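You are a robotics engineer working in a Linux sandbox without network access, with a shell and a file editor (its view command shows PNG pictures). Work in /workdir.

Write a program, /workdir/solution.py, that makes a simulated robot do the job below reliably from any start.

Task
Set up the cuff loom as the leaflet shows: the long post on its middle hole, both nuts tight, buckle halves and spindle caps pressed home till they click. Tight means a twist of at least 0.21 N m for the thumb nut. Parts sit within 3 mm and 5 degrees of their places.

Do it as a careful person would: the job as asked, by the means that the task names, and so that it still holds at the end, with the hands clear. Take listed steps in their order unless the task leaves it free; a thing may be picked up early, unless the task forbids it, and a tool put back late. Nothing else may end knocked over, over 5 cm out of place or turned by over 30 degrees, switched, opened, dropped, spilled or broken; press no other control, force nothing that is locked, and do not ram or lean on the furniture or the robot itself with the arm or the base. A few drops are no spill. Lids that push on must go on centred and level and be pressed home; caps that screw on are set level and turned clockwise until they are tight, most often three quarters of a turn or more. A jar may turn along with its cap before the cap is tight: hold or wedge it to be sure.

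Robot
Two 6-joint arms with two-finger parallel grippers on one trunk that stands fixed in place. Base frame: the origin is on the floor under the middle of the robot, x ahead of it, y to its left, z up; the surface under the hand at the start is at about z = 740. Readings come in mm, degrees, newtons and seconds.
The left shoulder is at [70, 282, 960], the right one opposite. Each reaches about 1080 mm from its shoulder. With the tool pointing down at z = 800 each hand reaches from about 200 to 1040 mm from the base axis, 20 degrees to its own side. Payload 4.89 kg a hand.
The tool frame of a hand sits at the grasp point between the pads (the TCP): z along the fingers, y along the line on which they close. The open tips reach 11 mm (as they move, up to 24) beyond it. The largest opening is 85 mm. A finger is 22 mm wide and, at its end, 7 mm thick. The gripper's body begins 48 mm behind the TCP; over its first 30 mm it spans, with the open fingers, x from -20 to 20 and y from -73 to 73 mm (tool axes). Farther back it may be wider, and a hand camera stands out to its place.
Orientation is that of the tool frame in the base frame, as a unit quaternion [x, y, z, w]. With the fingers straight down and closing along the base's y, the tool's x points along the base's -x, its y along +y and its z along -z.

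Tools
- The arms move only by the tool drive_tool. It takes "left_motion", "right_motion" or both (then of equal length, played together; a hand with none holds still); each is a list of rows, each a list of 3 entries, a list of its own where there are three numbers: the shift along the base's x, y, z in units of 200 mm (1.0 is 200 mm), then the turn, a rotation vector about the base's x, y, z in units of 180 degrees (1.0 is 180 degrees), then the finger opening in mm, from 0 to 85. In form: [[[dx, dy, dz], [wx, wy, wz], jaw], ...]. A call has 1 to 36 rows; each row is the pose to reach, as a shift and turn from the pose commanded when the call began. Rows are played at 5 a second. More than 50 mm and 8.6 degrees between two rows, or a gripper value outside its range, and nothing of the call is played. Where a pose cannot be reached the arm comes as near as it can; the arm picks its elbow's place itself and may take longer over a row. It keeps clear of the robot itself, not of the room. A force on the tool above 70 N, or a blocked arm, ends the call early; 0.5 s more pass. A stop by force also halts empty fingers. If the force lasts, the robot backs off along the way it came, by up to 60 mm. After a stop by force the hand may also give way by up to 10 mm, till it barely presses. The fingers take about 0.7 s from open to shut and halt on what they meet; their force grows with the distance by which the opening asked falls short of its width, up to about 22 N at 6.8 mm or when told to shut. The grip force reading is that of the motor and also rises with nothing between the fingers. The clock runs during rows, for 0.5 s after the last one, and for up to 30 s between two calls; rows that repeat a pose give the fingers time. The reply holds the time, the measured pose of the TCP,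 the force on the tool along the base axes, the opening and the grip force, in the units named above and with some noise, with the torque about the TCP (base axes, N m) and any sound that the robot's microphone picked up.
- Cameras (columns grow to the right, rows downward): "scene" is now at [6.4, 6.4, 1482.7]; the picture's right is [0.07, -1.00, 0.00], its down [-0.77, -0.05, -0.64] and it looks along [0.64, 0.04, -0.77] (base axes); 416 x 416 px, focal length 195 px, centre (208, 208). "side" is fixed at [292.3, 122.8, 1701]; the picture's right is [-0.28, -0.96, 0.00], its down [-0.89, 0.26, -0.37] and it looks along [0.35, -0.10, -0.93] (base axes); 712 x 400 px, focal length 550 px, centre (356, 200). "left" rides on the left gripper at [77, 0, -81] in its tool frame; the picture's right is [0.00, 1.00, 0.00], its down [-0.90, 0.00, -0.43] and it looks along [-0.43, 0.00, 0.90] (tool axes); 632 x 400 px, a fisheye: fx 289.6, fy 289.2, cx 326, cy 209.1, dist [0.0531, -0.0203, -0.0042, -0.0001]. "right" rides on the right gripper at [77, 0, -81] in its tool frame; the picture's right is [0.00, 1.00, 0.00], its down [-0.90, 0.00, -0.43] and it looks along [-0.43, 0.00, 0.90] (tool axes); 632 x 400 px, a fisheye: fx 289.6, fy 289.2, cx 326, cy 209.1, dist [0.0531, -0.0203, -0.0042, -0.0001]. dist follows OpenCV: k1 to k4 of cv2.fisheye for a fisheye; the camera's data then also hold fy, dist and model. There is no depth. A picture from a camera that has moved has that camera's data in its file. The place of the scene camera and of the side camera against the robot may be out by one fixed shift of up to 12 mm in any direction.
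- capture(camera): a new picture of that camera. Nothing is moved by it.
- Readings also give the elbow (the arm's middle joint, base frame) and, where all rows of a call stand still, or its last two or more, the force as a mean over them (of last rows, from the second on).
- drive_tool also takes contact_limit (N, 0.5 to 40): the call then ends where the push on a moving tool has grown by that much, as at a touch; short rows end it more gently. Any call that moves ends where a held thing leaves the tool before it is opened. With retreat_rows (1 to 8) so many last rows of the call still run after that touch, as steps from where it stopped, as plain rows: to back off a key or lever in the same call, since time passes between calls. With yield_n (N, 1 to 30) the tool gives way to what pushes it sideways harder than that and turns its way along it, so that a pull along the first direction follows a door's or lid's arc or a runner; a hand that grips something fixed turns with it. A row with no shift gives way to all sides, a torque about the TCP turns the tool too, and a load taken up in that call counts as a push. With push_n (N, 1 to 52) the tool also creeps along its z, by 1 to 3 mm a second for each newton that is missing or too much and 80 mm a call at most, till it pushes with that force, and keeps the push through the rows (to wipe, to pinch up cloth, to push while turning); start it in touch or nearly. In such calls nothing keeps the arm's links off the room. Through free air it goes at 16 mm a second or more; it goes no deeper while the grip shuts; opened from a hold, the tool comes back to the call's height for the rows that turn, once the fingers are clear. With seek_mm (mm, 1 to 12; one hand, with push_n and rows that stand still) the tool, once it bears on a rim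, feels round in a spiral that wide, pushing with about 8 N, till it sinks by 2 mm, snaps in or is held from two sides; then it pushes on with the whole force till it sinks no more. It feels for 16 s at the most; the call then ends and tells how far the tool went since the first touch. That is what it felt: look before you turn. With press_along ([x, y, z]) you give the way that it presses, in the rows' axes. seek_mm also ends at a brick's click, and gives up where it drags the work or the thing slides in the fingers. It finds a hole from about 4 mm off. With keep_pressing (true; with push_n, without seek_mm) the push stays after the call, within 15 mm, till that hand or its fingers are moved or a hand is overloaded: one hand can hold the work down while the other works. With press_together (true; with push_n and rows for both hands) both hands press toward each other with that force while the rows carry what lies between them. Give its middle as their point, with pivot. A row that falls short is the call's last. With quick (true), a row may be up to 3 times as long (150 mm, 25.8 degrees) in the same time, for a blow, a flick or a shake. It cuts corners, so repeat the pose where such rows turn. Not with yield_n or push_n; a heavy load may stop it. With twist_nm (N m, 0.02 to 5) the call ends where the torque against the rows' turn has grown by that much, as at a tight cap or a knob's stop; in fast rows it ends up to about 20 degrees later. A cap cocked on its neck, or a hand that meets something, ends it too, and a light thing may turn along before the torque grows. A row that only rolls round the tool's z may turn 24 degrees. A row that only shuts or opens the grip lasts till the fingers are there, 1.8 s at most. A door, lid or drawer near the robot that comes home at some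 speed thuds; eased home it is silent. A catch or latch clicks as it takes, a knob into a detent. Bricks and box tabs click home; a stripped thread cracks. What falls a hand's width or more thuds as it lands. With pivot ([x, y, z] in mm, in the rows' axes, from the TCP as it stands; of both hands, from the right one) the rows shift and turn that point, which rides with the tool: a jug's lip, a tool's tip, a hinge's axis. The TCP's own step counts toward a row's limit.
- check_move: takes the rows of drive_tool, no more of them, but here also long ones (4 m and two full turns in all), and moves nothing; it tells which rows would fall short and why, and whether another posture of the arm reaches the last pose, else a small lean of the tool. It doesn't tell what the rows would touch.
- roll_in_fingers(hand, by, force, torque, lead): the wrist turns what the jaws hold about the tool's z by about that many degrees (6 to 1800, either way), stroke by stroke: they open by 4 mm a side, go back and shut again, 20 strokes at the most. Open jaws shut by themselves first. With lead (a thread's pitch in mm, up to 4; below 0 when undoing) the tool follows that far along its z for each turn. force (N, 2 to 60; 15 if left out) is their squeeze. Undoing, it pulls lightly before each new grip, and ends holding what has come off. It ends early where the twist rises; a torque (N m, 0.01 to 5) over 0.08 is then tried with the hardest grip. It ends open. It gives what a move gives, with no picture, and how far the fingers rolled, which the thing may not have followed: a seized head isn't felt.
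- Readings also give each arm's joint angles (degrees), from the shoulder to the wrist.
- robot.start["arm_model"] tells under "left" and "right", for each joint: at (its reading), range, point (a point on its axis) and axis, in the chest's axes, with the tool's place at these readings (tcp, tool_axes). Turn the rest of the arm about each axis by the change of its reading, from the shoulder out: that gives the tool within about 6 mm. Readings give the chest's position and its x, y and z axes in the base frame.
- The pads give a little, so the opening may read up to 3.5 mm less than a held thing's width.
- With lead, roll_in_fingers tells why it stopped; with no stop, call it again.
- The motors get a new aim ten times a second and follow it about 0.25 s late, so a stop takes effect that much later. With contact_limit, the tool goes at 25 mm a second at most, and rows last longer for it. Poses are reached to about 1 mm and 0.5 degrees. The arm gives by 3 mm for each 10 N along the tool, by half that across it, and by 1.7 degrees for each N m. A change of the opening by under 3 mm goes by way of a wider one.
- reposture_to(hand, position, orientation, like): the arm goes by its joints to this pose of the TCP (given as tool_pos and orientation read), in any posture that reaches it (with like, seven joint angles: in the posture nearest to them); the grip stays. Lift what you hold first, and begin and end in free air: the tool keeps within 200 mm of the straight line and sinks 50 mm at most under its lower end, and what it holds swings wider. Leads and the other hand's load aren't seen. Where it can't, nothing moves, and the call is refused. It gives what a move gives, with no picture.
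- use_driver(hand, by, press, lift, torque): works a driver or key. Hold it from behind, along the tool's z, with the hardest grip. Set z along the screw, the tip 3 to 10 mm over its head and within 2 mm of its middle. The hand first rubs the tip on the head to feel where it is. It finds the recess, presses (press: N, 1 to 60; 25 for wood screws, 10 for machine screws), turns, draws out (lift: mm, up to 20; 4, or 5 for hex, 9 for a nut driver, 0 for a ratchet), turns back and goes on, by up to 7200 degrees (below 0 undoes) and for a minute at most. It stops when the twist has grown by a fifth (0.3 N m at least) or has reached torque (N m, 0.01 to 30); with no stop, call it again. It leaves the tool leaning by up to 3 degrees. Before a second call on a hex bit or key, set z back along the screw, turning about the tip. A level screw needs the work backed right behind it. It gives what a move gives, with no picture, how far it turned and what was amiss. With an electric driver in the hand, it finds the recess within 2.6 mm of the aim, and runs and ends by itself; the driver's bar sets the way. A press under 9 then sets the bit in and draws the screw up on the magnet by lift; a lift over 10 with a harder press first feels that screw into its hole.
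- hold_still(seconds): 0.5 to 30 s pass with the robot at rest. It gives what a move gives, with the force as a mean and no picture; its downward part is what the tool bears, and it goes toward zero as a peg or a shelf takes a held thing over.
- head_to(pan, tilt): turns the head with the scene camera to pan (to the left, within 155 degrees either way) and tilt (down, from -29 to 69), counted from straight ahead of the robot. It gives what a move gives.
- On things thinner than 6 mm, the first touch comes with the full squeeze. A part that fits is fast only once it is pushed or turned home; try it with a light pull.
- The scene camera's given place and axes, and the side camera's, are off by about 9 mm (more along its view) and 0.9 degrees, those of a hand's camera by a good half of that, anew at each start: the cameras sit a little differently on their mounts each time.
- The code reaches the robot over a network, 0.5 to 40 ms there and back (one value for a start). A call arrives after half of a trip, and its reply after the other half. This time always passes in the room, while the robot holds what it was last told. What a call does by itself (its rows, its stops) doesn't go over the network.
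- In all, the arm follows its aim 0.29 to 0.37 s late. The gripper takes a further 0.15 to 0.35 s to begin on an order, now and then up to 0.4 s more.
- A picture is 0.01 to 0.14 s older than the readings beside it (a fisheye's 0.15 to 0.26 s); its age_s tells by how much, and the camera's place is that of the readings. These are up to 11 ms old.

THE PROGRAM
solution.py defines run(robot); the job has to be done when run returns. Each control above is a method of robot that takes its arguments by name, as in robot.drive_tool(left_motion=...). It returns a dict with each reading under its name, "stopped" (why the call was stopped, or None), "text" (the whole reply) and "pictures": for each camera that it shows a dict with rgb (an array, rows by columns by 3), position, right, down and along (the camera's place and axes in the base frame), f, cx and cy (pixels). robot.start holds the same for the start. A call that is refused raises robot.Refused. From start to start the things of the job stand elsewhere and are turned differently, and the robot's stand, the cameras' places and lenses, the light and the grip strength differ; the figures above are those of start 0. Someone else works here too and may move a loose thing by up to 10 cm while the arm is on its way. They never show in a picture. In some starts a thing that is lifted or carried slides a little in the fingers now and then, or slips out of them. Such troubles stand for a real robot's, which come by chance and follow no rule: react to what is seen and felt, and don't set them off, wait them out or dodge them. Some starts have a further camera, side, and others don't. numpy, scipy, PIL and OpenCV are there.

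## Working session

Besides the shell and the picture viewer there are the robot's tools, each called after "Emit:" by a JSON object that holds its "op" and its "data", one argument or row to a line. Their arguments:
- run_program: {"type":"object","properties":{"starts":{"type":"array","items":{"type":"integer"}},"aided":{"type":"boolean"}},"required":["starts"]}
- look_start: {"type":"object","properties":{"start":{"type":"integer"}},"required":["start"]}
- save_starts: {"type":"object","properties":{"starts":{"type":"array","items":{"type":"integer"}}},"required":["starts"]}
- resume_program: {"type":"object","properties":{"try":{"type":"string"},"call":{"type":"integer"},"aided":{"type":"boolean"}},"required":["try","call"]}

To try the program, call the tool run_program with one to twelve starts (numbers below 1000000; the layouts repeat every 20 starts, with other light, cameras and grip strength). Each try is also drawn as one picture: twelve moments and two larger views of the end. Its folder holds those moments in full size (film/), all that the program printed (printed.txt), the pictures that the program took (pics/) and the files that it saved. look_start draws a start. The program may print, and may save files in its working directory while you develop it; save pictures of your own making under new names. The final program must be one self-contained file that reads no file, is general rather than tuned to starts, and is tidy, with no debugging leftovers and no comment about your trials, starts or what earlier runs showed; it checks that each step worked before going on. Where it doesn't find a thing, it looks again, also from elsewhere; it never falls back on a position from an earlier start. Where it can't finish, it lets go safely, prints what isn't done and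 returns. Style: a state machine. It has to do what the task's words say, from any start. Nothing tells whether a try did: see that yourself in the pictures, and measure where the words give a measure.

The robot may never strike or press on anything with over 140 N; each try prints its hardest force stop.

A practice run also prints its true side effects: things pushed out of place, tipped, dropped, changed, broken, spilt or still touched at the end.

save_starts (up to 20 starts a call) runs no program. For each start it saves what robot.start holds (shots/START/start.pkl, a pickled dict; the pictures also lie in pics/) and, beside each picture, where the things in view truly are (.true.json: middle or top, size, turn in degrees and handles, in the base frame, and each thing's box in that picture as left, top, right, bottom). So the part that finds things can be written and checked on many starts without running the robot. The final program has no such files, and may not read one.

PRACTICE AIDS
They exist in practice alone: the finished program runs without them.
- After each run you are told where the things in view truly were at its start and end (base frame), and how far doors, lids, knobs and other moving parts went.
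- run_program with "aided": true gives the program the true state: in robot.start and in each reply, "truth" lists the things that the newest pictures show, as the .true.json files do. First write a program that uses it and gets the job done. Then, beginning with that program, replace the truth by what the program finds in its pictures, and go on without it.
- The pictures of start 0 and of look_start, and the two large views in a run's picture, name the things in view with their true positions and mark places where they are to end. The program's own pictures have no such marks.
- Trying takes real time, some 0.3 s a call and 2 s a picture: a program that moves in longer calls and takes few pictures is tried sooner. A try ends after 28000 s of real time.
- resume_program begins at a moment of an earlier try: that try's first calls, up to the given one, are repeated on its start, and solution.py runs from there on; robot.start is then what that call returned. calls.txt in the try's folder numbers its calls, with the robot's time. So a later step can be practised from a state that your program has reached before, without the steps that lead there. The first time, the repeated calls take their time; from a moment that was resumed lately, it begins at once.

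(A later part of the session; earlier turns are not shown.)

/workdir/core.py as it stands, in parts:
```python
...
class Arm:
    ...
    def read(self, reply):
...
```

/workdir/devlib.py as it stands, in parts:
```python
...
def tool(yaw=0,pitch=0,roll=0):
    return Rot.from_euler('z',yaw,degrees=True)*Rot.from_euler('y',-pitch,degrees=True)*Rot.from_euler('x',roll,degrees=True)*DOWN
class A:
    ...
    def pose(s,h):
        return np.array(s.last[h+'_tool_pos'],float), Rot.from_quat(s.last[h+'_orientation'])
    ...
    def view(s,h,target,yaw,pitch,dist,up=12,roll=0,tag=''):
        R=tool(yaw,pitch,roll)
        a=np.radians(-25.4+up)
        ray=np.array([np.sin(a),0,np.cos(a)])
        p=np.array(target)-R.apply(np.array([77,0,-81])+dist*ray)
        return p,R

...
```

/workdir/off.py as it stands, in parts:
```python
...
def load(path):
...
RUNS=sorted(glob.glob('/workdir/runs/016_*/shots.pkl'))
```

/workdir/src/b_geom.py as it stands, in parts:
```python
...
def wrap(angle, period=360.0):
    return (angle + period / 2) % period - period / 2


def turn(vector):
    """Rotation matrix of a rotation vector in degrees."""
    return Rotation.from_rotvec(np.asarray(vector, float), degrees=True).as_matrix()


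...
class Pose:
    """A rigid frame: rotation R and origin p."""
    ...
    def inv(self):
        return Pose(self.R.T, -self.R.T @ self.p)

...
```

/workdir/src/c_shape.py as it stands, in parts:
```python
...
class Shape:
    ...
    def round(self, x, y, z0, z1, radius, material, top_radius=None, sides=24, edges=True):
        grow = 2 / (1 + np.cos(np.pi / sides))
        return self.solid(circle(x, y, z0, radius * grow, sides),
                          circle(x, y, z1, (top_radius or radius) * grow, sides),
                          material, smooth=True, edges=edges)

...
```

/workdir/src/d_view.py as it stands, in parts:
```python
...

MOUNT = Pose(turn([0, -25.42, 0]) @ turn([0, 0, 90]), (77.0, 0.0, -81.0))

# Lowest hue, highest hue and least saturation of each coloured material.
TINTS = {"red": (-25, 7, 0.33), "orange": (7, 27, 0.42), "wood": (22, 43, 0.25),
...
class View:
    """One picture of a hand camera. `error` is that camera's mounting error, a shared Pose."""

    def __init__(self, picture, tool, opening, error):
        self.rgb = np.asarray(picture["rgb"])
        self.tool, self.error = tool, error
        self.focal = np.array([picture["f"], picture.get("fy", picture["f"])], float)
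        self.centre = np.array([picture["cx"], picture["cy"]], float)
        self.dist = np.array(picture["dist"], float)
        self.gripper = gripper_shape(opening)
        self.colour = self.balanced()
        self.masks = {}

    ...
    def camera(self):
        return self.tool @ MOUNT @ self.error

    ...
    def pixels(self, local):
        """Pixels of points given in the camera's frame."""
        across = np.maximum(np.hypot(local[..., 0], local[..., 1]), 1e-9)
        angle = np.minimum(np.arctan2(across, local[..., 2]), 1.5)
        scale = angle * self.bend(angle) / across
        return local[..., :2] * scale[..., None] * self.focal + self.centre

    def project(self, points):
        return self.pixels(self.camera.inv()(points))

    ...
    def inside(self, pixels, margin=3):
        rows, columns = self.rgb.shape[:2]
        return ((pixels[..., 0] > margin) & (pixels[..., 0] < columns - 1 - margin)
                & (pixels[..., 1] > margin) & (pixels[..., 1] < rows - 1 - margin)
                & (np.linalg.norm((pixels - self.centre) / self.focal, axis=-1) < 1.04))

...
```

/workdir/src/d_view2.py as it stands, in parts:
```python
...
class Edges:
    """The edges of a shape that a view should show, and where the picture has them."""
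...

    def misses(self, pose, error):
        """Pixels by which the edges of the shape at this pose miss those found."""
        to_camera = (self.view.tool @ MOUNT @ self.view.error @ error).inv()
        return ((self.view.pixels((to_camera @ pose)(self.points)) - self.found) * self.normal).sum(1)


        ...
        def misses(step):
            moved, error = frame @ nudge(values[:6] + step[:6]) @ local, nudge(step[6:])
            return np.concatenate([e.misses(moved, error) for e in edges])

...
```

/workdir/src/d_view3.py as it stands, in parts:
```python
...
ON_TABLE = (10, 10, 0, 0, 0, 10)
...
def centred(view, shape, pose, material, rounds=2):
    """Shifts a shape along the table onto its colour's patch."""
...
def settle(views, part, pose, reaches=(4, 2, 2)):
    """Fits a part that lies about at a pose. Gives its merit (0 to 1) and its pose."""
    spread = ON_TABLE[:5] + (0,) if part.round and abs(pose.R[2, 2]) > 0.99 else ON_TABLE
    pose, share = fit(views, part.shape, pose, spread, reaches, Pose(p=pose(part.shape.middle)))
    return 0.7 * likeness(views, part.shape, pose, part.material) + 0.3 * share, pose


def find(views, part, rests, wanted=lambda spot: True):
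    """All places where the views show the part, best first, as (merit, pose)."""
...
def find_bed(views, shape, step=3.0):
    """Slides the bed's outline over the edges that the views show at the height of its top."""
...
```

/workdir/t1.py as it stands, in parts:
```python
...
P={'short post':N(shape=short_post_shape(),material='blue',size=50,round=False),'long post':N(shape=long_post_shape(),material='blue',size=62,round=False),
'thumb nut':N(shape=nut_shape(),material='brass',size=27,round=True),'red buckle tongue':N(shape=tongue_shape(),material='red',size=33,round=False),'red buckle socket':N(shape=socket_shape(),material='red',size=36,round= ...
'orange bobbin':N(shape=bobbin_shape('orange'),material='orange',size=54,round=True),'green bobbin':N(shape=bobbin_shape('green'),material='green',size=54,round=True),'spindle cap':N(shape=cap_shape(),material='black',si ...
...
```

```bash
cd /workdir && cat src/d_view3.py src/e_arm.py xlib.py off.py t1.py
```

```text
# ----------------------------------------------------------------------------- finding things

TABLE = 740.0
ON_TABLE = (10, 10, 0, 0, 0, 10)
AREA = np.array([[200.0, -620.0], [1060.0, 620.0]])


def level_grid(step, z):
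    x, y = np.meshgrid(*(np.arange(*AREA[:, k], step) for k in (0, 1)))
    return np.stack([x, y, np.full_like(x, z)], -1)


def likeness(views, shape, pose, material, others=()):
    """The share of overlap between a shape and its colour's patches, over all views."""
    both, either = np.array([v.overlap(shape, pose, material, others)[:2] for v in views]).T
    if not either.any():
        return 0.0
    return float(np.average(both / np.maximum(either, 1), weights=np.sqrt(either)))


def patches(view, material, size):
    """Where things of this colour and about this size (mm) may lie."""
    mask = cv2.morphologyEx(view.mask(material).astype(np.uint8), cv2.MORPH_CLOSE, np.ones((3, 3)))
    _, _, stats, middles = cv2.connectedComponentsWithStats(mask)
    spots = view.on_level(middles[1:], TABLE + 10)
    width = np.sqrt(stats[1:, 4]) * np.linalg.norm(spots - view.camera.p, axis=1) / view.focal[0]
    keep = ((stats[1:, 4] > 25) & (width > 0.35 * size) & (width < 1.7 * size)
            & (spots[:, :2] > AREA[0]).all(1) & (spots[:, :2] < AREA[1]).all(1))
    return list(spots[keep])


def centred(view, shape, pose, material, rounds=2):
    """Shifts a shape along the table onto its colour's patch."""
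    for _ in range(rounds):
        middle = pose(shape.middle)
        shift = view.overlap(shape, pose, material)[2]
        pose = pose.shifted(view.on_level(view.project(middle) + shift, middle[2]) - middle)
    return pose


def guesses(view, part, spot, rests):
    """The likeliest ways in which a part may lie at a spot, best first, as (likeness, pose)."""
    found = []
    for rest in rests:
        upright = abs(rest.R[2, 2]) > 0.99
        for yaw in (0,) if part.round and upright else range(0, 360, 15):
            pose = Pose.flat(0, 0, TABLE, yaw) @ rest
            middle = pose(part.shape.middle)
            pose = pose.shifted(view.on_level(view.project(spot), middle[2]) - middle)
            pose = centred(view, part.shape, pose, part.material)
            found.append((likeness([view], part.shape, pose, part.material), pose))
    return sorted(found, key=lambda guess: -guess[0])


def settle(views, part, pose, reaches=(4, 2, 2)):
    """Fits a part that lies about at a pose. Gives its merit (0 to 1) and its pose."""
    spread = ON_TABLE[:5] + (0,) if part.round and abs(pose.R[2, 2]) > 0.99 else ON_TABLE
    pose, share = fit(views, part.shape, pose, spread, reaches, Pose(p=pose(part.shape.middle)))
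    return 0.7 * likeness(views, part.shape, pose, part.material) + 0.3 * share, pose


def find(views, part, rests, wanted=lambda spot: True):
    """All places where the views show the part, best first, as (merit, pose)."""
    spots = [(np.linalg.norm(spot - view.camera.p), spot, view) for view in views
             for spot in patches(view, part.material, part.size) if wanted(spot)]
    found = []
    for _, spot, view in sorted(spots, key=lambda entry: entry[0]):
        if any(merit > 0.7 and np.linalg.norm(pose(part.shape.middle) - spot) < part.size
               for merit, pose in found):
            continue
        poses = [pose for alike, pose in guesses(view, part, spot, rests)[:3] if alike > 0.45]
        found += [settle([view], part, pose) for pose in poses]
    checked = [(0.5 * merit + 0.5 * max(likeness([v], part.shape, centred(v, part.shape, pose, part.material, 1), part.material) for v in views), pose)
               for merit, pose in found]
    best = []
    for merit, pose in sorted(found, key=lambda entry: -entry[0]):
        if all(np.linalg.norm(pose(part.shape.middle) - p(part.shape.middle)) > 0.7 * part.size
               for _, p in best):
            best.append((merit, pose))
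    return best


def find_bed(views, shape, step=3.0):
    """Slides the bed's outline over the edges that the views show at the height of its top."""
    grid = level_grid(step / 2, TABLE + BED_TOP)
    total, count = np.zeros(grid.shape[:2], np.complex64), np.zeros(grid.shape[:2], np.float32)
    for view in views:
        pixels = view.project(grid)
        grey = cv2.GaussianBlur(view.sample(view.colour.mean(2), pixels), (0, 0), 0.8)
        slope = (cv2.Sobel(grey, -1, 1, 0) + 1j * cv2.Sobel(grey, -1, 0, 1)) / 8
        seen = cv2.erode(view.sample(view.mask("clear").astype(np.float32), pixels), np.ones((5, 5)))
        seen *= (350 / np.linalg.norm(grid - view.camera.p, axis=2)) ** 3
        total += seen * slope ** 2 / (np.abs(slope) ** 2 + 20)
        count += seen
    total /= count + 0.2
    edges = cv2.GaussianBlur(np.dstack([total.real, total.imag]), (0, 0), 2.0)[::2, ::2]
    top = (shape.points[:, 2] > BED_TOP - 1) & (np.abs(shape.tangents[:, 2]) < 0.1)
    top &= np.abs(shape.faces[:, :, 2]).max(1) * ~shape.is_hole * (shape.points[:, 2] < 25) > 0.9
    half, best = int(230 / step), []
    edges = cv2.copyMakeBorder(edges, half, half, half, half, cv2.BORDER_CONSTANT)
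    for yaw in range(0, 360, 2):
        frame = Pose.flat(0, 0, 0, yaw)
        cells = np.round(frame(shape.points[top])[:, :2] / step).astype(int) + half
        along = frame(shape.tangents[top])
        across = -(along[:, 0] + 1j * along[:, 1]) ** 2
        outline = np.zeros((2 * half + 1, 2 * half + 1, 2), np.float32)
        outline[cells[:, 1], cells[:, 0]] = np.c_[across.real, across.imag]
        _, score, _, (column, row) = cv2.minMaxLoc(cv2.matchTemplate(edges, outline, cv2.TM_CCORR))
        best.append((score / (outline != 0).any(2).sum(),
                     Pose.flat(*(AREA[0] + step * np.array([column, row])), TABLE, yaw)))
    return sorted(best, key=lambda entry: -entry[0])
# ----------------------------------------------------------------------------- arms

def pointing_down(point, yaw):
    """The tool pose with the fingers straight down and its x (the camera's side) toward yaw."""
    return Pose(turn([0, 0, yaw]) @ np.diag([1.0, -1.0, -1.0]), point)


class Fault(Exception):
    """Something didn't go as it should; the message says what."""


class Arm:
    """One arm: its last readings, the pose it was last told (aim) and ways to move it."""

    def __init__(self, robot, side):
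        self.robot, self.side = robot, side
        self.sign = 1.0 if side == "left" else -1.0
        self.shoulder = np.array([70.0, 282.0 * self.sign, 960.0])
        self.read(robot.start)
        self.aim, self.jaw = self.pose, min(self.width, 85.0)

    def read(self, reply):
        def reading(name):
            return reply[f"{self.side}_{name}"]
        self.reply, self.stopped = reply, reply.get("stopped")
        self.pose = Pose(Rotation.from_quat(reading("orientation")).as_matrix(), reading("tool_pos"))
        self.force = np.array(reply.get(f"{self.side}_mean force", reading("force")), float)
        self.torque = np.array(reading("ft_torque"), float)
        self.width, self.joints = reading("width"), reading("joint angles")

    def drive(self, steps, **options):
        """Plays (pose, opening) steps, in as many calls as they need, till one is stopped."""
        for first in range(0, len(steps), 36):
            part = steps[first:first + 36]
            rows = [[((pose.p - self.aim.p) / 200).tolist(),
                     (turn_vector(pose.R @ self.aim.R.T) / 180).tolist(), float(jaw)]
                    for pose, jaw in part]
            self.read(self.robot.drive_tool(**{f"{self.side}_motion": rows}, **options))
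            self.aim, self.jaw = part[-1]
            if "out of reach" in self.reply["text"]:
                self.aim = self.pose
                raise Fault(f"the {self.side} hand can't reach that far")
            if self.stopped:
                self.aim = self.pose
                break

    def wrist(self, pose):
        """About how far the last joint stands from its middle at this pose."""
        return wrap(heading(pose.R[:, 1]) - 90 - heading(pose.p - self.shoulder))

    def line(self, start, end, jaw, step=45.0, twist=8.0):
        """Steps along a straight line, turning the way that keeps the wrist within its range."""
        shift = end.p - start.p
        spin = (self.wrist(end) - self.wrist(start)
                + wrap(heading(end.p - self.shoulder) - heading(start.p - self.shoulder)))
        lean = turn_vector(start.R.T @ turn(-spin * UP) @ end.R)
        angle = abs(spin) + np.linalg.norm(lean)
        count = int(max(1, np.ceil(np.linalg.norm(shift) / step), np.ceil(angle / twist)))
        return [(Pose(turn(spin * t * UP) @ start.R @ turn(lean * t), start.p + shift * t), jaw)
                for t in np.arange(1, count + 1) / count]

    def move(self, *targets, jaw=None, step=45.0, twist=8.0, rest=1, **options):
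        jaw, steps, at = self.jaw if jaw is None else jaw, [], self.aim
        for target in targets:
            steps += self.line(at, target, jaw, step, twist)
            at = target
        self.drive(steps + steps[-1:] * rest, **options)

    def grip(self, jaw):
        self.drive([(self.aim, jaw)])
from core import *
import pickle
np.set_printoptions(suppress=True,precision=2,linewidth=200)
SHOTS=[]
STD=('time_s','left_','right_','chest','head pan','left joints','right joints')
class X(Arm):
    def __init__(s,robot,side,jaw=None):
        s.quiet=True;super().__init__(robot,side);s.quiet=False
        if jaw is not None: s.jaw=jaw
    def read(s,reply):
        super().read(reply)
        if s.quiet: return
        print(s.side[0],'t%.0f'%reply['time_s'],s.pose.p,'yaw %.1f'%s.pose.yaw,'tilt',turn_vector(s.pose.R@pointing_down((0,0,0),s.pose.yaw).R.T)[:2],'F',s.force,'T',s.torque,'w',s.width,reply[s.side+'_finger_force'],'j6',s.joints[-1],(s.stopped or '')[:90])
        for l in reply['text'].split('\n'):
            if not l.startswith(STD) and l!=s.stopped: print('     >',l)
    def call(s,name,**kw):
        print(name,kw);s.read(getattr(s.robot,name)(**kw));s.aim=s.pose
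    def cap(s,tag='',names=()):
        o=s.robot.capture(camera=s.side)
        tr=o.get('truth');tr=tr['things'] if isinstance(tr,dict) else tr
        SHOTS.append(dict(tag=tag,cam=s.side,pic=o['pictures'][s.side],read={k:v for k,v in s.reply.items() if k not in('pictures','truth','arm_model')},truth=tr))
        if not s.quiet: print('cap',len(SHOTS)-1,tag,[(t['name'],t['centre'],t['yaw'],t['tilt'],t['foot_top_z']) for t in tr or [] if any(n in t['name'] for n in names)])
        pickle.dump(SHOTS,open('shots.pkl','wb'))
    def travel(s,P,z=880,**kw):
        up=s.aim.shifted([0,0,max(0,z-s.aim.p[2])]);over=P.shifted([0,0,max(0,z-P.p[2])])
        s.move(up,over,**kw)
    def fine(s,P,way=(0,0,-1),**kw):
        way=np.array(way,float)
        s.move(P.shifted(-12*way),rest=0,**kw);s.move(P.shifted(-6*way),step=2,rest=2)
        e=s.pose.p-s.aim.p;s.aim=Pose(s.pose.R,s.pose.p)
        s.move(P,step=2,rest=2)
T=pointing_down
BED=Pose.flat(573,50.1,740,-90)
from core import *
import core,pickle,glob,time
from viewshots import sheet
np.set_printoptions(suppress=True,precision=2,linewidth=200)
def load(path):
    S=pickle.load(open(path,'rb'));err={'left':Pose(),'right':Pose()};V=[];T={}
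    for s in S:
        h=s['cam'];r=s['read']
        v=View(s['pic'],Pose(Rotation.from_quat(r[h+'_orientation']).as_matrix(),r[h+'_tool_pos']),r[h+'_width'],err[h]);v.tag=s['tag'];v.side=h
        tr=s['truth'] or [];tr=tr['things'] if isinstance(tr,dict) else tr
        v.truth=tr
        for t in tr:T[(t['name'],tuple(t['centre']))]=t
        V.append(v)
    return V,list(T.values()),err
RUNS=sorted(glob.glob('/workdir/runs/016_*/shots.pkl'))
from off import *
from types import SimpleNamespace as N
P={'short post':N(shape=short_post_shape(),material='blue',size=50,round=False),'long post':N(shape=long_post_shape(),material='blue',size=62,round=False),
'thumb nut':N(shape=nut_shape(),material='brass',size=27,round=True),'red buckle tongue':N(shape=tongue_shape(),material='red',size=33,round=False),'red buckle socket':N(shape=socket_shape(),material='red',size=36,round=False),
'orange bobbin':N(shape=bobbin_shape('orange'),material='orange',size=54,round=True),'green bobbin':N(shape=bobbin_shape('green'),material='green',size=54,round=True),'spindle cap':N(shape=cap_shape(),material='black',size=20,round=True),'block':N(shape=block_shape(),material='wood',size=62,round=False)}
B=bed_shape()
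if __name__=='__main__':
  for p in RUNS:
    V,T,err=load(p);S=V[:6];print(p)
    t0=time.time();b=find_bed(S,B);t=[t for t in T if 'bed' in t['name']][0]
    alt=[x for x in b if abs(wrap(x[1].yaw-b[0][1].yaw))>20][0]
    print(' bed %.2f alt %.2f'%(b[0][0],alt[0]),b[0][1]([0,31,0])[:2]-t['centre'][:2],wrap(b[0][1].yaw-t['yaw']),'%.1fs'%(time.time()-t0))
    for n,part in P.items():
        t0=time.time();f=find(S,part,[Pose()]);tt=[t for t in T if t['name']==n] or [dict(centre=np.mean([t['centre'] for t in T if t['name']=='bobbin spindle'],0))]
        print(' %-18s %.1fs'%(n,time.time()-t0),' '.join('%.2f(%d)'%(m,min(np.linalg.norm(q(part.shape.middle)[:2]-t['centre'][:2]) for t in tt)) for m,q in f[:6]))
```

View /workdir/start0/pics/000_side.png

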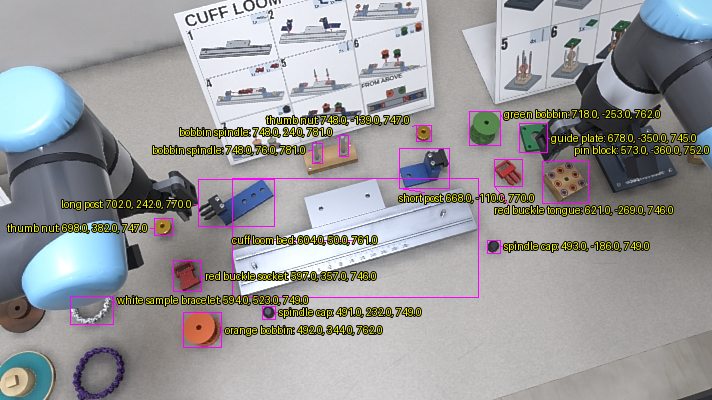

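```bash
cd /workdir && cat solution.py && ls runs runs/016_start21 && cat viewshots.py && python3 - <<'E'
from off import *
V,T,err=load(RUNS[0])
for i,v in enumerate(V): print(i,v.side,v.tag,v.tool.p,round(v.tool.yaw))
for t in T: print({k:t[k] for k in t if k not in('box',)})
E
```

```text
import sys,time; sys.path.insert(0,'/workdir')
from xlib import *
import xlib
def run(robot):
    L=X(robot,'left');R=X(robot,'right');L.quiet=R.quiet=True
    for A in (L,R):
        SHOTS.append(dict(tag='start',cam=A.side,pic=robot.start['pictures'][A.side],read={k:v for k,v in robot.start.items() if k not in('pictures','truth','arm_model')},truth=robot.start['truth']))
    R.move(T([600,-440,1030],-90),rest=2);R.cap('survey')
    L.move(T([600,150,1030],90),rest=2);L.cap('survey')
    L.move(T([600,440,1030],90),rest=2);L.cap('survey')
    R.move(T([600,-150,1030],-90),rest=2);R.cap('survey')
    R.move(T([480,-480,1000],180))
    th={}
    for s in SHOTS:
        tr=s['truth'];tr=tr['things'] if isinstance(tr,dict) else tr
        for t in tr: th[(t['name'],tuple(t['centre']))]=t
    for A in (L,R):
        mine=[t for t in th.values() if (t['centre'][1]>0)==(A is L) and t['name'] in('red buckle tongue','red buckle socket','thumb nut','spindle cap','orange bobbin','green bobbin','ball post')]
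        post=[t for t in th.values() if t['name']==('long post' if A is L else 'short post')][0]
        c=np.array([*post['centre'][:2],0.])
        for yaw,z,back in ((105,880,20),(180,960,70),(255,880,20)):
            P=T(c+[0,0,z],yaw);P=P.shifted(-back*P.R[:,0])
            A.move(P,rest=2);A.cap('cal')
        for t in mine:
            try: A.move(T([*t['centre'][:2],t['foot_top_z'][1]+95],180),jaw=70,rest=2);A.cap('near '+t['name'])
            except Fault as e: print(e,t)
        if A is L:
            sp=[t for t in th.values() if t['name']=='bobbin spindle']
            A.move(T([*sp[0]['centre'][:2],890],180),jaw=30,rest=2);A.cap('near spindle')
        bed=[t for t in th.values() if t['name']=='cuff loom bed'][0]
        B=Pose.flat(*bed['centre'][:2],740,bed['yaw'])@Pose.flat(0,-31,0)
        u=-185 if A is L else 165
        A.move(T(B([u,0,130]),B.yaw+(180 if A is L else 0) if abs(A.wrist(T(B([u,0,130]),B.yaw+(180 if A is L else 0))))<160 else 180),rest=2);A.cap('stud')
        A.move(T([480,480*A.sign,1000],180))
runs:
002_start17
003_start0
004_start0
005_start0
006_start0
007_start0
008_start0
009_start0
010_start0
011_start0
012_start0
013_start0
014_start0
015_start0
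016_start21
016_start22
016_start23
016_start26
016_start29
016_start37

runs/016_start21:
calls.txt
film
film.png
pics
printed.txt
shots.pkl
solution.py
import pickle,sys,numpy as np,cv2
def sheet(ims,out,cols=3):
    h=max(i.shape[0] for i in ims);w=max(i.shape[1] for i in ims)
    W=np.zeros((h*((len(ims)+cols-1)//cols),w*cols,3),np.uint8)
    for k,im in enumerate(ims): W[h*(k//cols):h*(k//cols)+im.shape[0],w*(k%cols):w*(k%cols)+im.shape[1]]=im
    cv2.imwrite(out,W[...,::-1])
if __name__=='__main__':
    S=pickle.load(open(sys.argv[1],'rb'))
    idx=eval(sys.argv[2]); crop=eval(sys.argv[3]) if len(sys.argv)>3 else (0,0,632,400); sc=float(sys.argv[4]) if len(sys.argv)>4 else 1
    cols=int(sys.argv[5]) if len(sys.argv)>5 else 3
    gam=float(sys.argv[6]) if len(sys.argv)>6 else 1
    ims=[]
    for i in idx:
        im=S[i]['pic']['rgb'][crop[1]:crop[3],crop[0]:crop[2]][::-1,::-1]
        im=(255*(im/255.)**gam).astype(np.uint8)
        im=cv2.resize(im,None,fx=sc,fy=sc,interpolation=cv2.INTER_CUBIC)
        cv2.putText(im,'%d %s'%(i,S[i]['tag']),(4,16),0,0.55,(255,255,0),1)
        ims.append(im)
    sheet(ims,'tmp/a.png',cols)
0 left start [ 619.8  440.4 1075.7] 180
1 right start [ 594.4 -208.3 1071. ] 180
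2 right survey [ 599.6 -441.1 1030.3] -90
3 left survey [ 600.6  149.2 1030.5] 90
4 left survey [ 598.6  441.4 1029.8] 90
5 right survey [ 598.9 -149.  1029.1] -90
6 left cal [688.5 255.6 879.5] 105
7 left cal [753.1 273.6 960.8] 180
8 left cal [687.5 293.4 880.8] -105
9 left near orange bobbin [692.6 405.  879.6] -180
10 left near red buckle socket [421.2 383.1 846. ] -180
11 left near thumb nut [619.8 447.9 850.2] -180
12 left near spindle cap [655.2  65.5 851.4] -180
13 left near spindle [699.2 128.4 888.1] -180
14 left stud [424.3 263.1 870.6] 102
15 right cal [665.4 -56.3 877.6] 105
16 right cal [728.9 -35.5 959.7] 180
17 right cal [665.5 -16.5 879.6] -105
18 right near green bobbin [ 642.4 -191.3  879.3] -180
19 right near red buckle tongue [ 498.6 -194.2  847.6] -180
20 right near thumb nut [ 435.5 -224.8  848.9] -180
21 right near spindle cap [ 746.3 -111.9  853. ] -180
22 right near ball post [ 644.1 -383.1  868.1] -180
23 right stud [498.2 -78.3 871.1] -78
{'name': 'cuff loom bed', 'centre': [494.0, 89.0, 761.0], 'size': [440.0, 148.0, 42.0], 'yaw': -78.0, 'tilt': 0, 'foot_top_z': [740.0, 782.0]}
{'name': 'short post', 'centre': [660.0, -36.0, 770.0], 'size': [61.0, 40.0, 79.0], 'yaw': 93.0, 'tilt': 90, 'foot_top_z': [740.0, 801.0]}
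{'name': 'long post', 'centre': [683.0, 274.0, 770.0], 'size': [61.0, 40.0, 131.0], 'yaw': -124.0, 'tilt': 90, 'foot_top_z': [740.0, 801.0]}
{'name': 'bobbin spindle', 'centre': [698.0, 126.0, 781.0], 'size': [18.0, 18.0, 75.0], 'yaw': 90.0, 'tilt': 0, 'foot_top_z': [744.0, 819.0]}
{'name': 'orange bobbin', 'centre': [693.0, 406.0, 762.0], 'size': [52.0, 52.0, 44.0], 'yaw': -96.0, 'tilt': 0, 'foot_top_z': [740.0, 784.0]}
{'name': 'bobbin spindle', 'centre': [698.0, 74.0, 781.0], 'size': [18.0, 18.0, 75.0], 'yaw': 90.0, 'tilt': 0, 'foot_top_z': [744.0, 819.0]}
{'name': 'green bobbin', 'centre': [643.0, -192.0, 762.0], 'size': [52.0, 52.0, 44.0], 'yaw': 73.0, 'tilt': 0, 'foot_top_z': [740.0, 784.0]}
{'name': 'red buckle tongue', 'centre': [499.0, -193.0, 746.0], 'size': [13.0, 34.0, 50.0], 'yaw': -9.0, 'tilt': 90, 'foot_top_z': [740.0, 753.0]}
{'name': 'red buckle socket', 'centre': [421.0, 384.0, 746.0], 'size': [13.0, 34.0, 46.0], 'yaw': -139.0, 'tilt': 90, 'foot_top_z': [740.0, 753.0]}
{'name': 'thumb nut', 'centre': [620.0, 448.0, 747.0], 'size': [30.0, 30.0, 15.0], 'yaw': -42.0, 'tilt': 0, 'foot_top_z': [740.0, 755.0]}
{'name': 'thumb nut', 'centre': [436.0, -224.0, 747.0], 'size': [30.0, 30.0, 15.0], 'yaw': 117.0, 'tilt': 0, 'foot_top_z': [740.0, 755.0]}
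{'name': 'spindle cap', 'centre': [652.0, 65.0, 749.0], 'size': [20.0, 20.0, 18.0], 'yaw': -168.0, 'tilt': 0, 'foot_top_z': [740.0, 758.0]}
{'name': 'spindle cap', 'centre': [751.0, -112.0, 749.0], 'size': [20.0, 20.0, 18.0], 'yaw': 54.0, 'tilt': 0, 'foot_top_z': [740.0, 758.0]}
{'name': 'guide plate', 'centre': [628.0, -300.0, 745.0], 'size': [54.0, 54.0, 10.0], 'yaw': -98.0, 'tilt': 0, 'foot_top_z': [740.0, 750.0]}
{'name': 'pin block', 'centre': [523.0, -310.0, 752.0], 'size': [56.0, 56.0, 25.0], 'yaw': -78.0, 'tilt': 0, 'foot_top_z': [740.0, 765.0]}
{'name': 'white sample bracelet', 'centre': [544.0, 573.0, 749.0], 'size': [79.0, 72.0, 22.0], 'yaw': -58.0, 'tilt': 0, 'foot_top_z': [738.0, 760.0]}
{'name': 'large core ball', 'centre': [653.0, -465.0, 768.0], 'size': [38.0, 38.0, 38.0], 'yaw': 90.0, 'tilt': 0, 'foot_top_z': [749.0, 787.0]}
{'name': 'ball post', 'centre': [643.0, -385.0, 756.0], 'size': [22.0, 22.0, 32.0], 'yaw': -90.0, 'tilt': 0, 'foot_top_z': [740.0, 772.0]}
{'name': 'small core ball', 'centre': [653.0, -529.0, 761.0], 'size': [25.0, 25.0, 25.0], 'yaw': 90.0, 'tilt': 0, 'foot_top_z': [748.0, 773.0]}
{'name': 'frame pin', 'centre': [515.0, -592.0, 801.0], 'size': [8.0, 8.0, 115.0], 'yaw': 90.0, 'tilt': 0, 'foot_top_z': [744.0, 859.0]}
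{'name': 'cuff loom leaflet', 'centre': [913.0, 150.0, 873.0], 'size': [420.0, 193.0, 265.0], 'yaw': -89.0, 'tilt': 0, 'foot_top_z': [740.0, 1005.0]}
{'name': 'frame pin', 'centre': [550.0, -611.0, 801.0], 'size': [8.0, 8.0, 115.0], 'yaw': 90.0, 'tilt': 0, 'foot_top_z': [744.0, 859.0]}
{'name': 'purple sample bracelet', 'centre': [422.0, 577.0, 749.0], 'size': [93.0, 84.0, 22.0], 'yaw': 132.0, 'tilt': 0, 'foot_top_z': [738.0, 760.0]}
```

```bash
cd /workdir && cp -r src src_old && python3 - <<'E'
import re
s=open('src/b_geom.py').read()
s=s.replace('''    return Rotation.from_rotvec(np.asarray(vector, float), degrees=True).as_matrix()''','''    return cv2.Rodrigues(np.radians(np.asarray(vector, float)))[0]''')
s+='''

class Unknown:
    """A pose that a fit may move, by about `spread` along and about the axes of `frame`."""

    def __init__(self, pose, spread, frame=None):
        self.pose, self.frame = pose, frame or Pose(p=pose.p)
        self.local, self.spread = self.frame.inv() @ pose, np.array(spread, float)
        self.free, self.values = np.flatnonzero(self.spread), np.zeros(6)

    def moved(self, step):
        values = self.values + step
        return self.frame @ Pose(turn(values[3:]), values[:3]) @ self.local

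    def move(self, step):
        self.pose, self.values = self.moved(step), self.values + step
'''
open('src/b_geom.py','w').write(s)
s=open('src/d_view.py').read()
s=s.replace('''`error` is that camera's mounting error, a shared Pose."""''','''`mount` is that camera's place on the tool, an Unknown."""''')
s=s.replace('opening, error):','opening, mount):').replace('self.tool, self.error = tool, error','self.tool, self.mount = tool, mount').replace('self.tool @ MOUNT @ self.error','self.tool @ self.mount.pose')
s=s.replace('''(77.0, 0.0, -81.0))
''','''(77.0, 0.0, -81.0))
MOUNT_SPREAD = (4, 4, 6, 0.6, 0.6, 0.6)
''')
open('src/d_view.py','w').write(s)
s=open('src/d_view2.py').read()
s=s[:s.index('    def misses(self')]+'''    def misses(self, pose, mount):
        """Pixels by which the edges of the shape at this pose miss those found."""
        local = ((self.view.tool @ mount).inv() @ pose)(self.points)
        return ((self.view.pixels(local) - self.found) * self.normal).sum(1)


def solve(sightings, unknowns, reach):
    """Moves the unknowns (things' poses, cameras' mounts) so that edges meet those found.

    `sightings` pairs Edges with the Unknown of their thing. Gives the share of edges that meet.
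    """
    columns = [(unknown, i) for unknown in unknowns for i in unknown.free]
    weight = np.concatenate([edges.weight for edges, _ in sightings])
    if (weight > 0).sum() < 8:
        return 0.0
    miss, slopes = [], []
    for edges, thing in sightings:
        mount = edges.view.mount
        miss.append(edges.misses(thing.pose, mount.pose))
        slopes.append(np.zeros((len(edges.weight), len(columns))))
        for k, (unknown, i) in enumerate(columns):
            if unknown in (thing, mount):
                poses = [u.moved(0.01 * np.eye(6)[i]) if u is unknown else u.pose for u in (thing, mount)]
                slopes[-1][:, k] = (edges.misses(*poses) - miss[-1]) * 100
    miss, slopes = np.concatenate(miss), np.vstack(slopes)
    prior = np.array([2.0 / unknown.spread[i] ** 2 for unknown, i in columns])
    values, step = np.array([unknown.values[i] for unknown, i in columns]), np.zeros(len(columns))
    for soft in np.array([1, 0.7, 0.5, 0.35, 0.25, 0.25]) * reach:
        weighted = slopes.T * weight / (1 + ((miss + slopes @ step) / soft) ** 2)
        step = -np.linalg.solve(weighted @ slopes + np.diag(prior), weighted @ miss + prior * values)
    for (unknown, i), amount in zip(columns, step):
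        unknown.move(amount * np.eye(6)[i])
    return float(np.mean((np.abs(miss + slopes @ step) < 1.0) & (weight > 0)))


def fit(views, shape, pose, spread, reaches=(4, 2, 2), frame=None, others=()):
    """Moves a shape till its edges lie on the pictures'. Gives the pose and the share that do."""
    thing, share = Unknown(pose, spread, frame), 0.0
    for reach in reaches:
        share = solve([(Edges(view, shape, thing.pose, reach, others), thing) for view in views],
                      [thing], reach)
    return thing.pose, share
'''
open('src/d_view2.py','w').write(s)
s=open('src/d_view3.py').read()
s=re.sub(r'    checked = .*\n.*\n','',s)
open('src/d_view3.py','w').write(s)
s=open('off.py').read()
s=s.replace("err={'left':Pose(),'right':Pose()}","err={h:Unknown(MOUNT,MOUNT_SPREAD,MOUNT) for h in('left','right')}")
open('off.py','w').write(s)
E
python3 build.py && cat > t3.py <<'E'
from t1 import *
import copy
def things(V,T):
    out=[]
    for n,part in P.items():
        if n in('block',): continue
        f=find(V[:6],part,[Pose()])
        for t in T:
            if t['name']==n:
                c=[(m,q) for m,q in f if np.linalg.norm(q(part.shape.middle)[:2]-t['centre'][:2])<20]
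                if c: out.append((n,part,c[0][1]))
    return out
def calibrate(views,items,bed=None,rounds=2,zs=0.0):
    unk=[Unknown(q,(20,20,zs,0,0,0 if p.round else 20)) for n,p,q in items]
    mounts=list({id(v.mount):v.mount for v in views}.values())
    S=[];pairs=[]
    for (n,p,q),u in zip(items,unk):
        for v in views:
            if not v.inside(v.project(q(p.shape.middle))) or np.linalg.norm(q.p-v.camera.p)>520: continue
            m,own=settle([v],p,centred(v,p.shape,q,p.material))
            if m>0.7: S.append((Edges(v,p.shape,own,2),u));pairs.append((v,p.shape,u))
    solve(S,unk+mounts,12);solve(S,unk+mounts,3)
    if bed is not None:
        b,sh=fit(views,B,bed,ON_TABLE,(6,3,2));ub=Unknown(b,(5,5,zs,0,0,2));unk.append(ub);pairs+=[(v,B,ub) for v in views]
    for r in range(rounds):
        sh=solve([(Edges(v,s,u.pose,2,[(s2,u2.pose) for s2,u2 in {id(u):(s,u) for _,s,u in pairs}.values() if u2 is not u]),u) for v,s,u in pairs],unk+mounts,2)
    return sh,unk
def err_at(m,g,pt):
    # error in tool xy of a point whose tool z is known
    d=m.R@(g.inv()(pt));o=m.p
    return (o+d*(pt[2]-o[2])/d[2]-pt)[:2]
if __name__=='__main__':
  for p in RUNS:
    V,T,err=load(p)
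    try: items,bed=pickle.load(open(p+'.items','rb'))
    except Exception:
        items=things(V,T);b=find_bed(V[:6],B);t=[t for t in T if 'bed' in t['name']][0]
        bed=[x[1] for x in b if abs(wrap(x[1].yaw-t['yaw']))<20][0]
        pickle.dump((items,bed),open(p+'.items','wb'))
    res={}
    for name,sel,b in (('gold',lambda v:True,bed),('goldnb',lambda v:True,None),('survey',lambda v:v.tag in('start','survey'),None),('survey+b',lambda v:v.tag in('start','survey'),bed),('surv+cal',lambda v:v.tag in('start','survey','cal'),None),('surv+cal+b',lambda v:v.tag in('start','survey','cal'),bed)):
        for m in err.values(): m.move(-m.values)
        t0=time.time();sh,unk=calibrate([v for v in V if sel(v)],items,b)
        res[name]={h:err[h].pose for h in err}
        if name=='gold': print(p,[err[h].values for h in err])
        print('  %-10s %.2f %.1fs'%(name,sh,time.time()-t0),*[np.r_[err_at(res[name][h],res['gold'][h],np.array([0,0,15.])),err_at(res[name][h],res['gold'][h],np.array([0,0,110.]))] for h in err])
E
python3 t3.py
```

```text
/workdir/runs/016_start21/shots.pkl [array([ 6.02,  0.2 ,  4.95, -0.72, -0.07,  0.07]), array([-3.11, -1.02,  2.22,  0.26, -0.36, -0.2 ])]
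  gold       0.85 8.7s [0. 0. 0. 0.] [ 0. -0.  0. -0.]
  goldnb     0.90 4.7s [-0.02  0.15  0.01  0.11] [-0.02 -0.02 -0.01  0.01]
  survey     0.90 1.2s [-4.33 -1.46 -2.33 -1.06] [-0.28  0.64 -0.05  0.58]
  survey+b   0.83 1.9s [-2.12 -1.37 -1.03 -0.98] [0.8  0.63 0.5  0.6 ]
  surv+cal   0.92 3.1s [-0.34  0.08 -0.14  0.04] [-0.23 -0.11 -0.04  0.01]
  surv+cal+b 0.85 5.3s [ 0.14 -0.21  0.17 -0.18] [-0.23 -0.12 -0.05 -0.03]
/workdir/runs/016_start22/shots.pkl [array([-2.91, -7.87, -7.04, -0.68,  0.1 , -0.11]), array([ 4.55, -1.95, -7.16,  0.19,  0.19,  0.44])]
  gold       0.84 10.3s [-0. -0.  0. -0.] [0. 0. 0. 0.]
  goldnb     0.87 8.0s [ 0.01 -0.04 -0.    0.01] [0.08 0.04 0.05 0.07]
  survey     0.88 2.1s [-1.51 -1.18 -0.43 -0.76] [-0.18 -1.1   0.02 -0.79]
  survey+b   0.83 2.9s [-1.29 -0.49 -0.39 -0.29] [-0.17 -0.63  0.03 -0.45]
  surv+cal   0.87 4.0s [-0.53 -0.03 -0.28 -0.06] [-0.11 -0.13 -0.05 -0.01]
  surv+cal+b 0.83 5.3s [-0.41 -0.03 -0.21 -0.07] [-0.21 -0.09 -0.11 -0.04]
/workdir/runs/016_start23/shots.pkl [array([-0.85,  6.61, -5.7 , -0.42, -0.07,  0.44]), array([-4.47,  3.69,  0.58,  0.18,  0.01, -0.69])]
  gold       0.84 12.5s [ 0. -0.  0. -0.] [-0.  0.  0.  0.]
  goldnb     0.88 8.4s [0.08 0.02 0.04 0.01] [ 0.09 -0.02  0.03 -0.01]
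  survey     0.91 1.8s [-2.41  0.56 -1.29  0.33] [-0.48  1.03 -0.32  0.85]
  survey+b   0.83 2.8s [-2.1   0.16 -1.1   0.11] [-0.04  0.23 -0.01  0.27]
  surv+cal   0.88 4.7s [-0.06 -0.05 -0.01 -0.01] [ 0.23 -0.14  0.1  -0.01]
  surv+cal+b 0.84 6.5s [-0.1  -0.08 -0.   -0.03] [ 0.15 -0.12  0.08 -0.02]
/workdir/runs/016_start26/shots.pkl [array([ 0.8 ,  2.3 , -9.31, -0.13,  0.3 ,  0.06]), array([-2.52,  5.22, -8.43, -0.23, -0.1 , -0.02])]
  gold       0.84 11.7s [-0.  0. -0.  0.] [-0. -0. -0. -0.]
  goldnb     0.90 5.8s [0.11 0.16 0.09 0.11] [ 0.23 -0.06  0.13 -0.05]
  survey     0.92 1.7s [ 0.66 -0.2   0.61 -0.05] [1.41 1.55 0.9  1.17]
  survey+b   0.81 2.7s [ 0.16 -0.16  0.3  -0.06] [ 0.3  -0.27  0.2  -0.11]
  surv+cal   0.92 3.9s [-0.08 -0.18  0.02 -0.09] [ 0.09 -0.34  0.06 -0.22]
  surv+cal+b 0.84 5.9s [-0.09 -0.14  0.   -0.08] [-0.11 -0.15 -0.03 -0.12]
/workdir/runs/016_start29/shots.pkl [array([ 5.53, -1.7 , -3.97,  0.19,  0.36, -0.04]), array([ 2.68, -5.42,  2.98, -0.44,  0.11, -0.58])]
  gold       0.85 13.0s [0. 0. 0. 0.] [0. 0. 0. 0.]
  goldnb     0.89 8.7s [0.   0.05 0.02 0.06] [ 0.09 -0.05  0.1  -0.04]
  survey     0.87 2.1s [-1.39  1.22 -0.93  1.03] [-1.56 -0.46 -0.68 -0.17]
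  survey+b   0.82 2.9s [-1.21  0.29 -0.84  0.32] [-2.02  0.31 -1.09  0.41]
  surv+cal   0.90 4.4s [ 0.11 -0.06  0.08  0.  ] [ 0.53 -0.12  0.32 -0.  ]
  surv+cal+b 0.85 5.7s [ 0.08 -0.03  0.06 -0.03] [ 0.51 -0.07  0.29  0.03]
/workdir/runs/016_start37/shots.pkl [array([-0.94, -2.9 , -5.96,  0.05, -0.05,  0.62]), array([-3.76,  2.  ,  6.68, -0.24,  0.5 , -0.  ])]
  gold       0.86 10.3s [0. 0. 0. 0.] [ 0. -0.  0.  0.]
  goldnb     0.90 5.5s [ 0.09 -0.07  0.03 -0.02] [ 0.08 -0.08  0.07 -0.09]
  survey     0.89 2.0s [-0.34 -0.09 -0.14  0.09] [-0.19  1.07 -0.12  0.66]
  survey+b   0.85 3.2s [-0.88  0.09 -0.47  0.18] [-0.18  0.49 -0.11  0.33]
  surv+cal   0.90 4.5s [-0.32 -0.12 -0.19 -0.06] [-0.   -0.07  0.03 -0.09]
  surv+cal+b 0.86 5.1s [-0.47 -0.06 -0.27 -0.03] [-0.12 -0.07 -0.04 -0.06]
```

```bash
cd /workdir && cat runs/010_start0/solution.py; tail -n 22 runs/010_start0/printed.txt | cut -c1-260
```

```text
import sys,time; sys.path.insert(0,'/workdir')
from xlib import *
def run(robot):
    L=X(robot,'left',0)
    t0=time.time()
    L.grip(38)
    s=BED([-185,0,0])
    z=788-7+tip_reach(29)
    L.move(T([s[0],s[1],z],135))
    for k in range(12):
        p=[s[0],s[1],z]
        L.aim=L.aim
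        steps=[]
        for j in range(3):
            a,b=T(p,135),T(p,45)
            steps+=[(a,26)]+L.line(a,b,26,twist=23)+[(b,26),(b,38)]+L.line(b,a,38,twist=23)+[(a,38)]
        L.drive(steps,twist_nm=0.12)
        if L.stopped: break
        z-=270/360*1.25
        L.move(T([s[0],s[1],z],135),rest=0)
        if k%3==0: L.cap('s',['nut'])
    print('real',time.time()-t0)
    L.call('hold_still',seconds=0.5)
    L.cap('snug',['nut'])
    L.grip(38);L.move(T(L.aim.p,130),twist=23)
    L.grip(0)
    for k in range(15):
        L.move(T(L.aim.p,L.aim.yaw-3),rest=2)
        if abs(L.torque[2])>0.35: break
    L.cap('tight',['nut','bed'])
    L.grip(38)
    L.move(L.aim.shifted([0,0,90]))
cap 3 snug [('thumb nut', [572.0, 235.0, 773.0], -9.0, 0, [766.0, 781.0]), ('thumb nut', [572.0, -115.0, 773.0], 179.0, 0, [766.0, 781.0])]
l t412 [572.5 235.3 797.5] yaw 99.4 tilt [-0.26  0.22] F [ 0.02  0.41 -0.05] T [ 0.   -0.01 -0.03] w 38.0 0.0 j6 -75.1 
l t414 [572.1 234.5 796.3] yaw 129.9 tilt [ 0.01 -0.26] F [0.3 0.7 0. ] T [ 0.04  0.02 -0.02] w 38.0 0.1 j6 -44.3 
l t415 [572.2 234.6 796.4] yaw 129.9 tilt [ 0.01 -0.26] F [0.34 0.02 0.07] T [-0.04  0.04  0.05] w 30.2 21.9 j6 -44.3 
l t416 [572.2 234.6 796.4] yaw 127.1 tilt [ 0.   -0.26] F [-0.02  0.2   0.01] T [ 0.03 -0.08  0.11] w 30.2 21.7 j6 -47.2 
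l t418 [572.2 234.6 796.3] yaw 124.3 tilt [-0.01 -0.26] F [ 0.03 -0.28  0.07] T [0.03 0.03 0.07] w 30.2 22.1 j6 -50.1 
l t420 [572.1 234.7 796.4] yaw 121.0 tilt [-0.01 -0.26] F [-0.05 -0.09 -0.3 ] T [-0.06  0.02  0.06] w 30.2 22.2 j6 -53.3 
l t421 [572.1 234.8 796.8] yaw 117.9 tilt [-0.02 -0.26] F [-0.14  0.16 -2.14] T [0.01 0.01 0.03] w 30.2 22.3 j6 -56.4 
l t422 [572.3 234.7 797.2] yaw 115.0 tilt [-0.03 -0.25] F [-0.43  0.25  0.05] T [ 0.03 -0.02  0.04] w 29.6 21.6 j6 -59.4 
l t424 [572.3 234.7 797.4] yaw 111.9 tilt [-0.13 -0.19] F [-0.14 -0.27  0.52] T [-0.09  0.01 -0.01] w 29.4 21.8 j6 -62.5 
l t425 [572.3 234.7 797.6] yaw 109.1 tilt [-0.13 -0.19] F [ 0.07  0.   -0.19] T [-0.02  0.04 -0.09] w 29.4 22.3 j6 -65.3 
l t426 [572.1 234.7 797.5] yaw 105.8 tilt [-0.07 -0.09] F [-0.04 -0.27 -0.31] T [ 0.01 -0.02 -0.05] w 28.4 22.0 j6 -68.5 
l t428 [572.2 234.5 797.5] yaw 102.7 tilt [-0.14 -0.18] F [-0.39 -0.07  0.35] T [ 0.02 -0.01 -0.06] w 28.3 21.7 j6 -71.7 
l t430 [572.2 234.4 797.4] yaw 100.4 tilt [-0.23 -0.1 ] F [-0.35 -0.12  2.61] T [0.   0.07 0.17] w 27.7 21.1 j6 -74.0 
l t431 [572.2 234.4 797.4] yaw 97.4 tilt [-0.24 -0.1 ] F [-0.28 -0.42  2.73] T [-0.03 -0.07  0.17] w 27.7 22.1 j6 -77.0 
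l t432 [572.2 234.4 797.4] yaw 94.5 tilt [-0.24 -0.09] F [-0.1  -0.44  0.93] T [ 0.03 -0.03  0.22] w 28.0 21.9 j6 -79.9 
l t434 [572.1 234.5 797.4] yaw 91.5 tilt [-0.24 -0.08] F [ 0.09 -0.11 -0.04] T [0.03 0.12 0.27] w 28.0 21.6 j6 -83.0 
l t435 [572.1 234.5 797.3] yaw 88.2 tilt [-0.16  0.  ] F [-0.14 -0.19  0.35] T [ 0.   -0.03  0.3 ] w 28.3 21.7 j6 -86.1 
l t436 [572.1 234.5 797.3] yaw 85.5 tilt [-0.16  0.01] F [-0.22 -0.11  0.41] T [-0.01 -0.11  0.23] w 28.9 21.6 j6 -88.9 
cap 4 tight [('cuff loom bed', [604.0, 50.0, 761.0], -90.0, 0, [740.0, 782.0]), ('thumb nut', [572.0, 235.0, 773.0], -20.0, 0, [766.0, 781.0]), ('thumb nut', [572.0, -115.0, 773.0], 179.0, 0, [766.0, 781.0])]
l t438 [572.1 234.5 797.3] yaw 85.1 tilt [-0.16  0.01] F [0.07 0.26 0.05] T [0.03 0.01 0.01] w 37.9 0.0 j6 -89.4 
l t439 [572.  234.4 887.2] yaw 85.1 tilt [-0.25 -0.07] F [ 0.7 -0.6 -0.3] T [0.   0.01 0.01] w 37.9 0.1 j6 -89.4 
```

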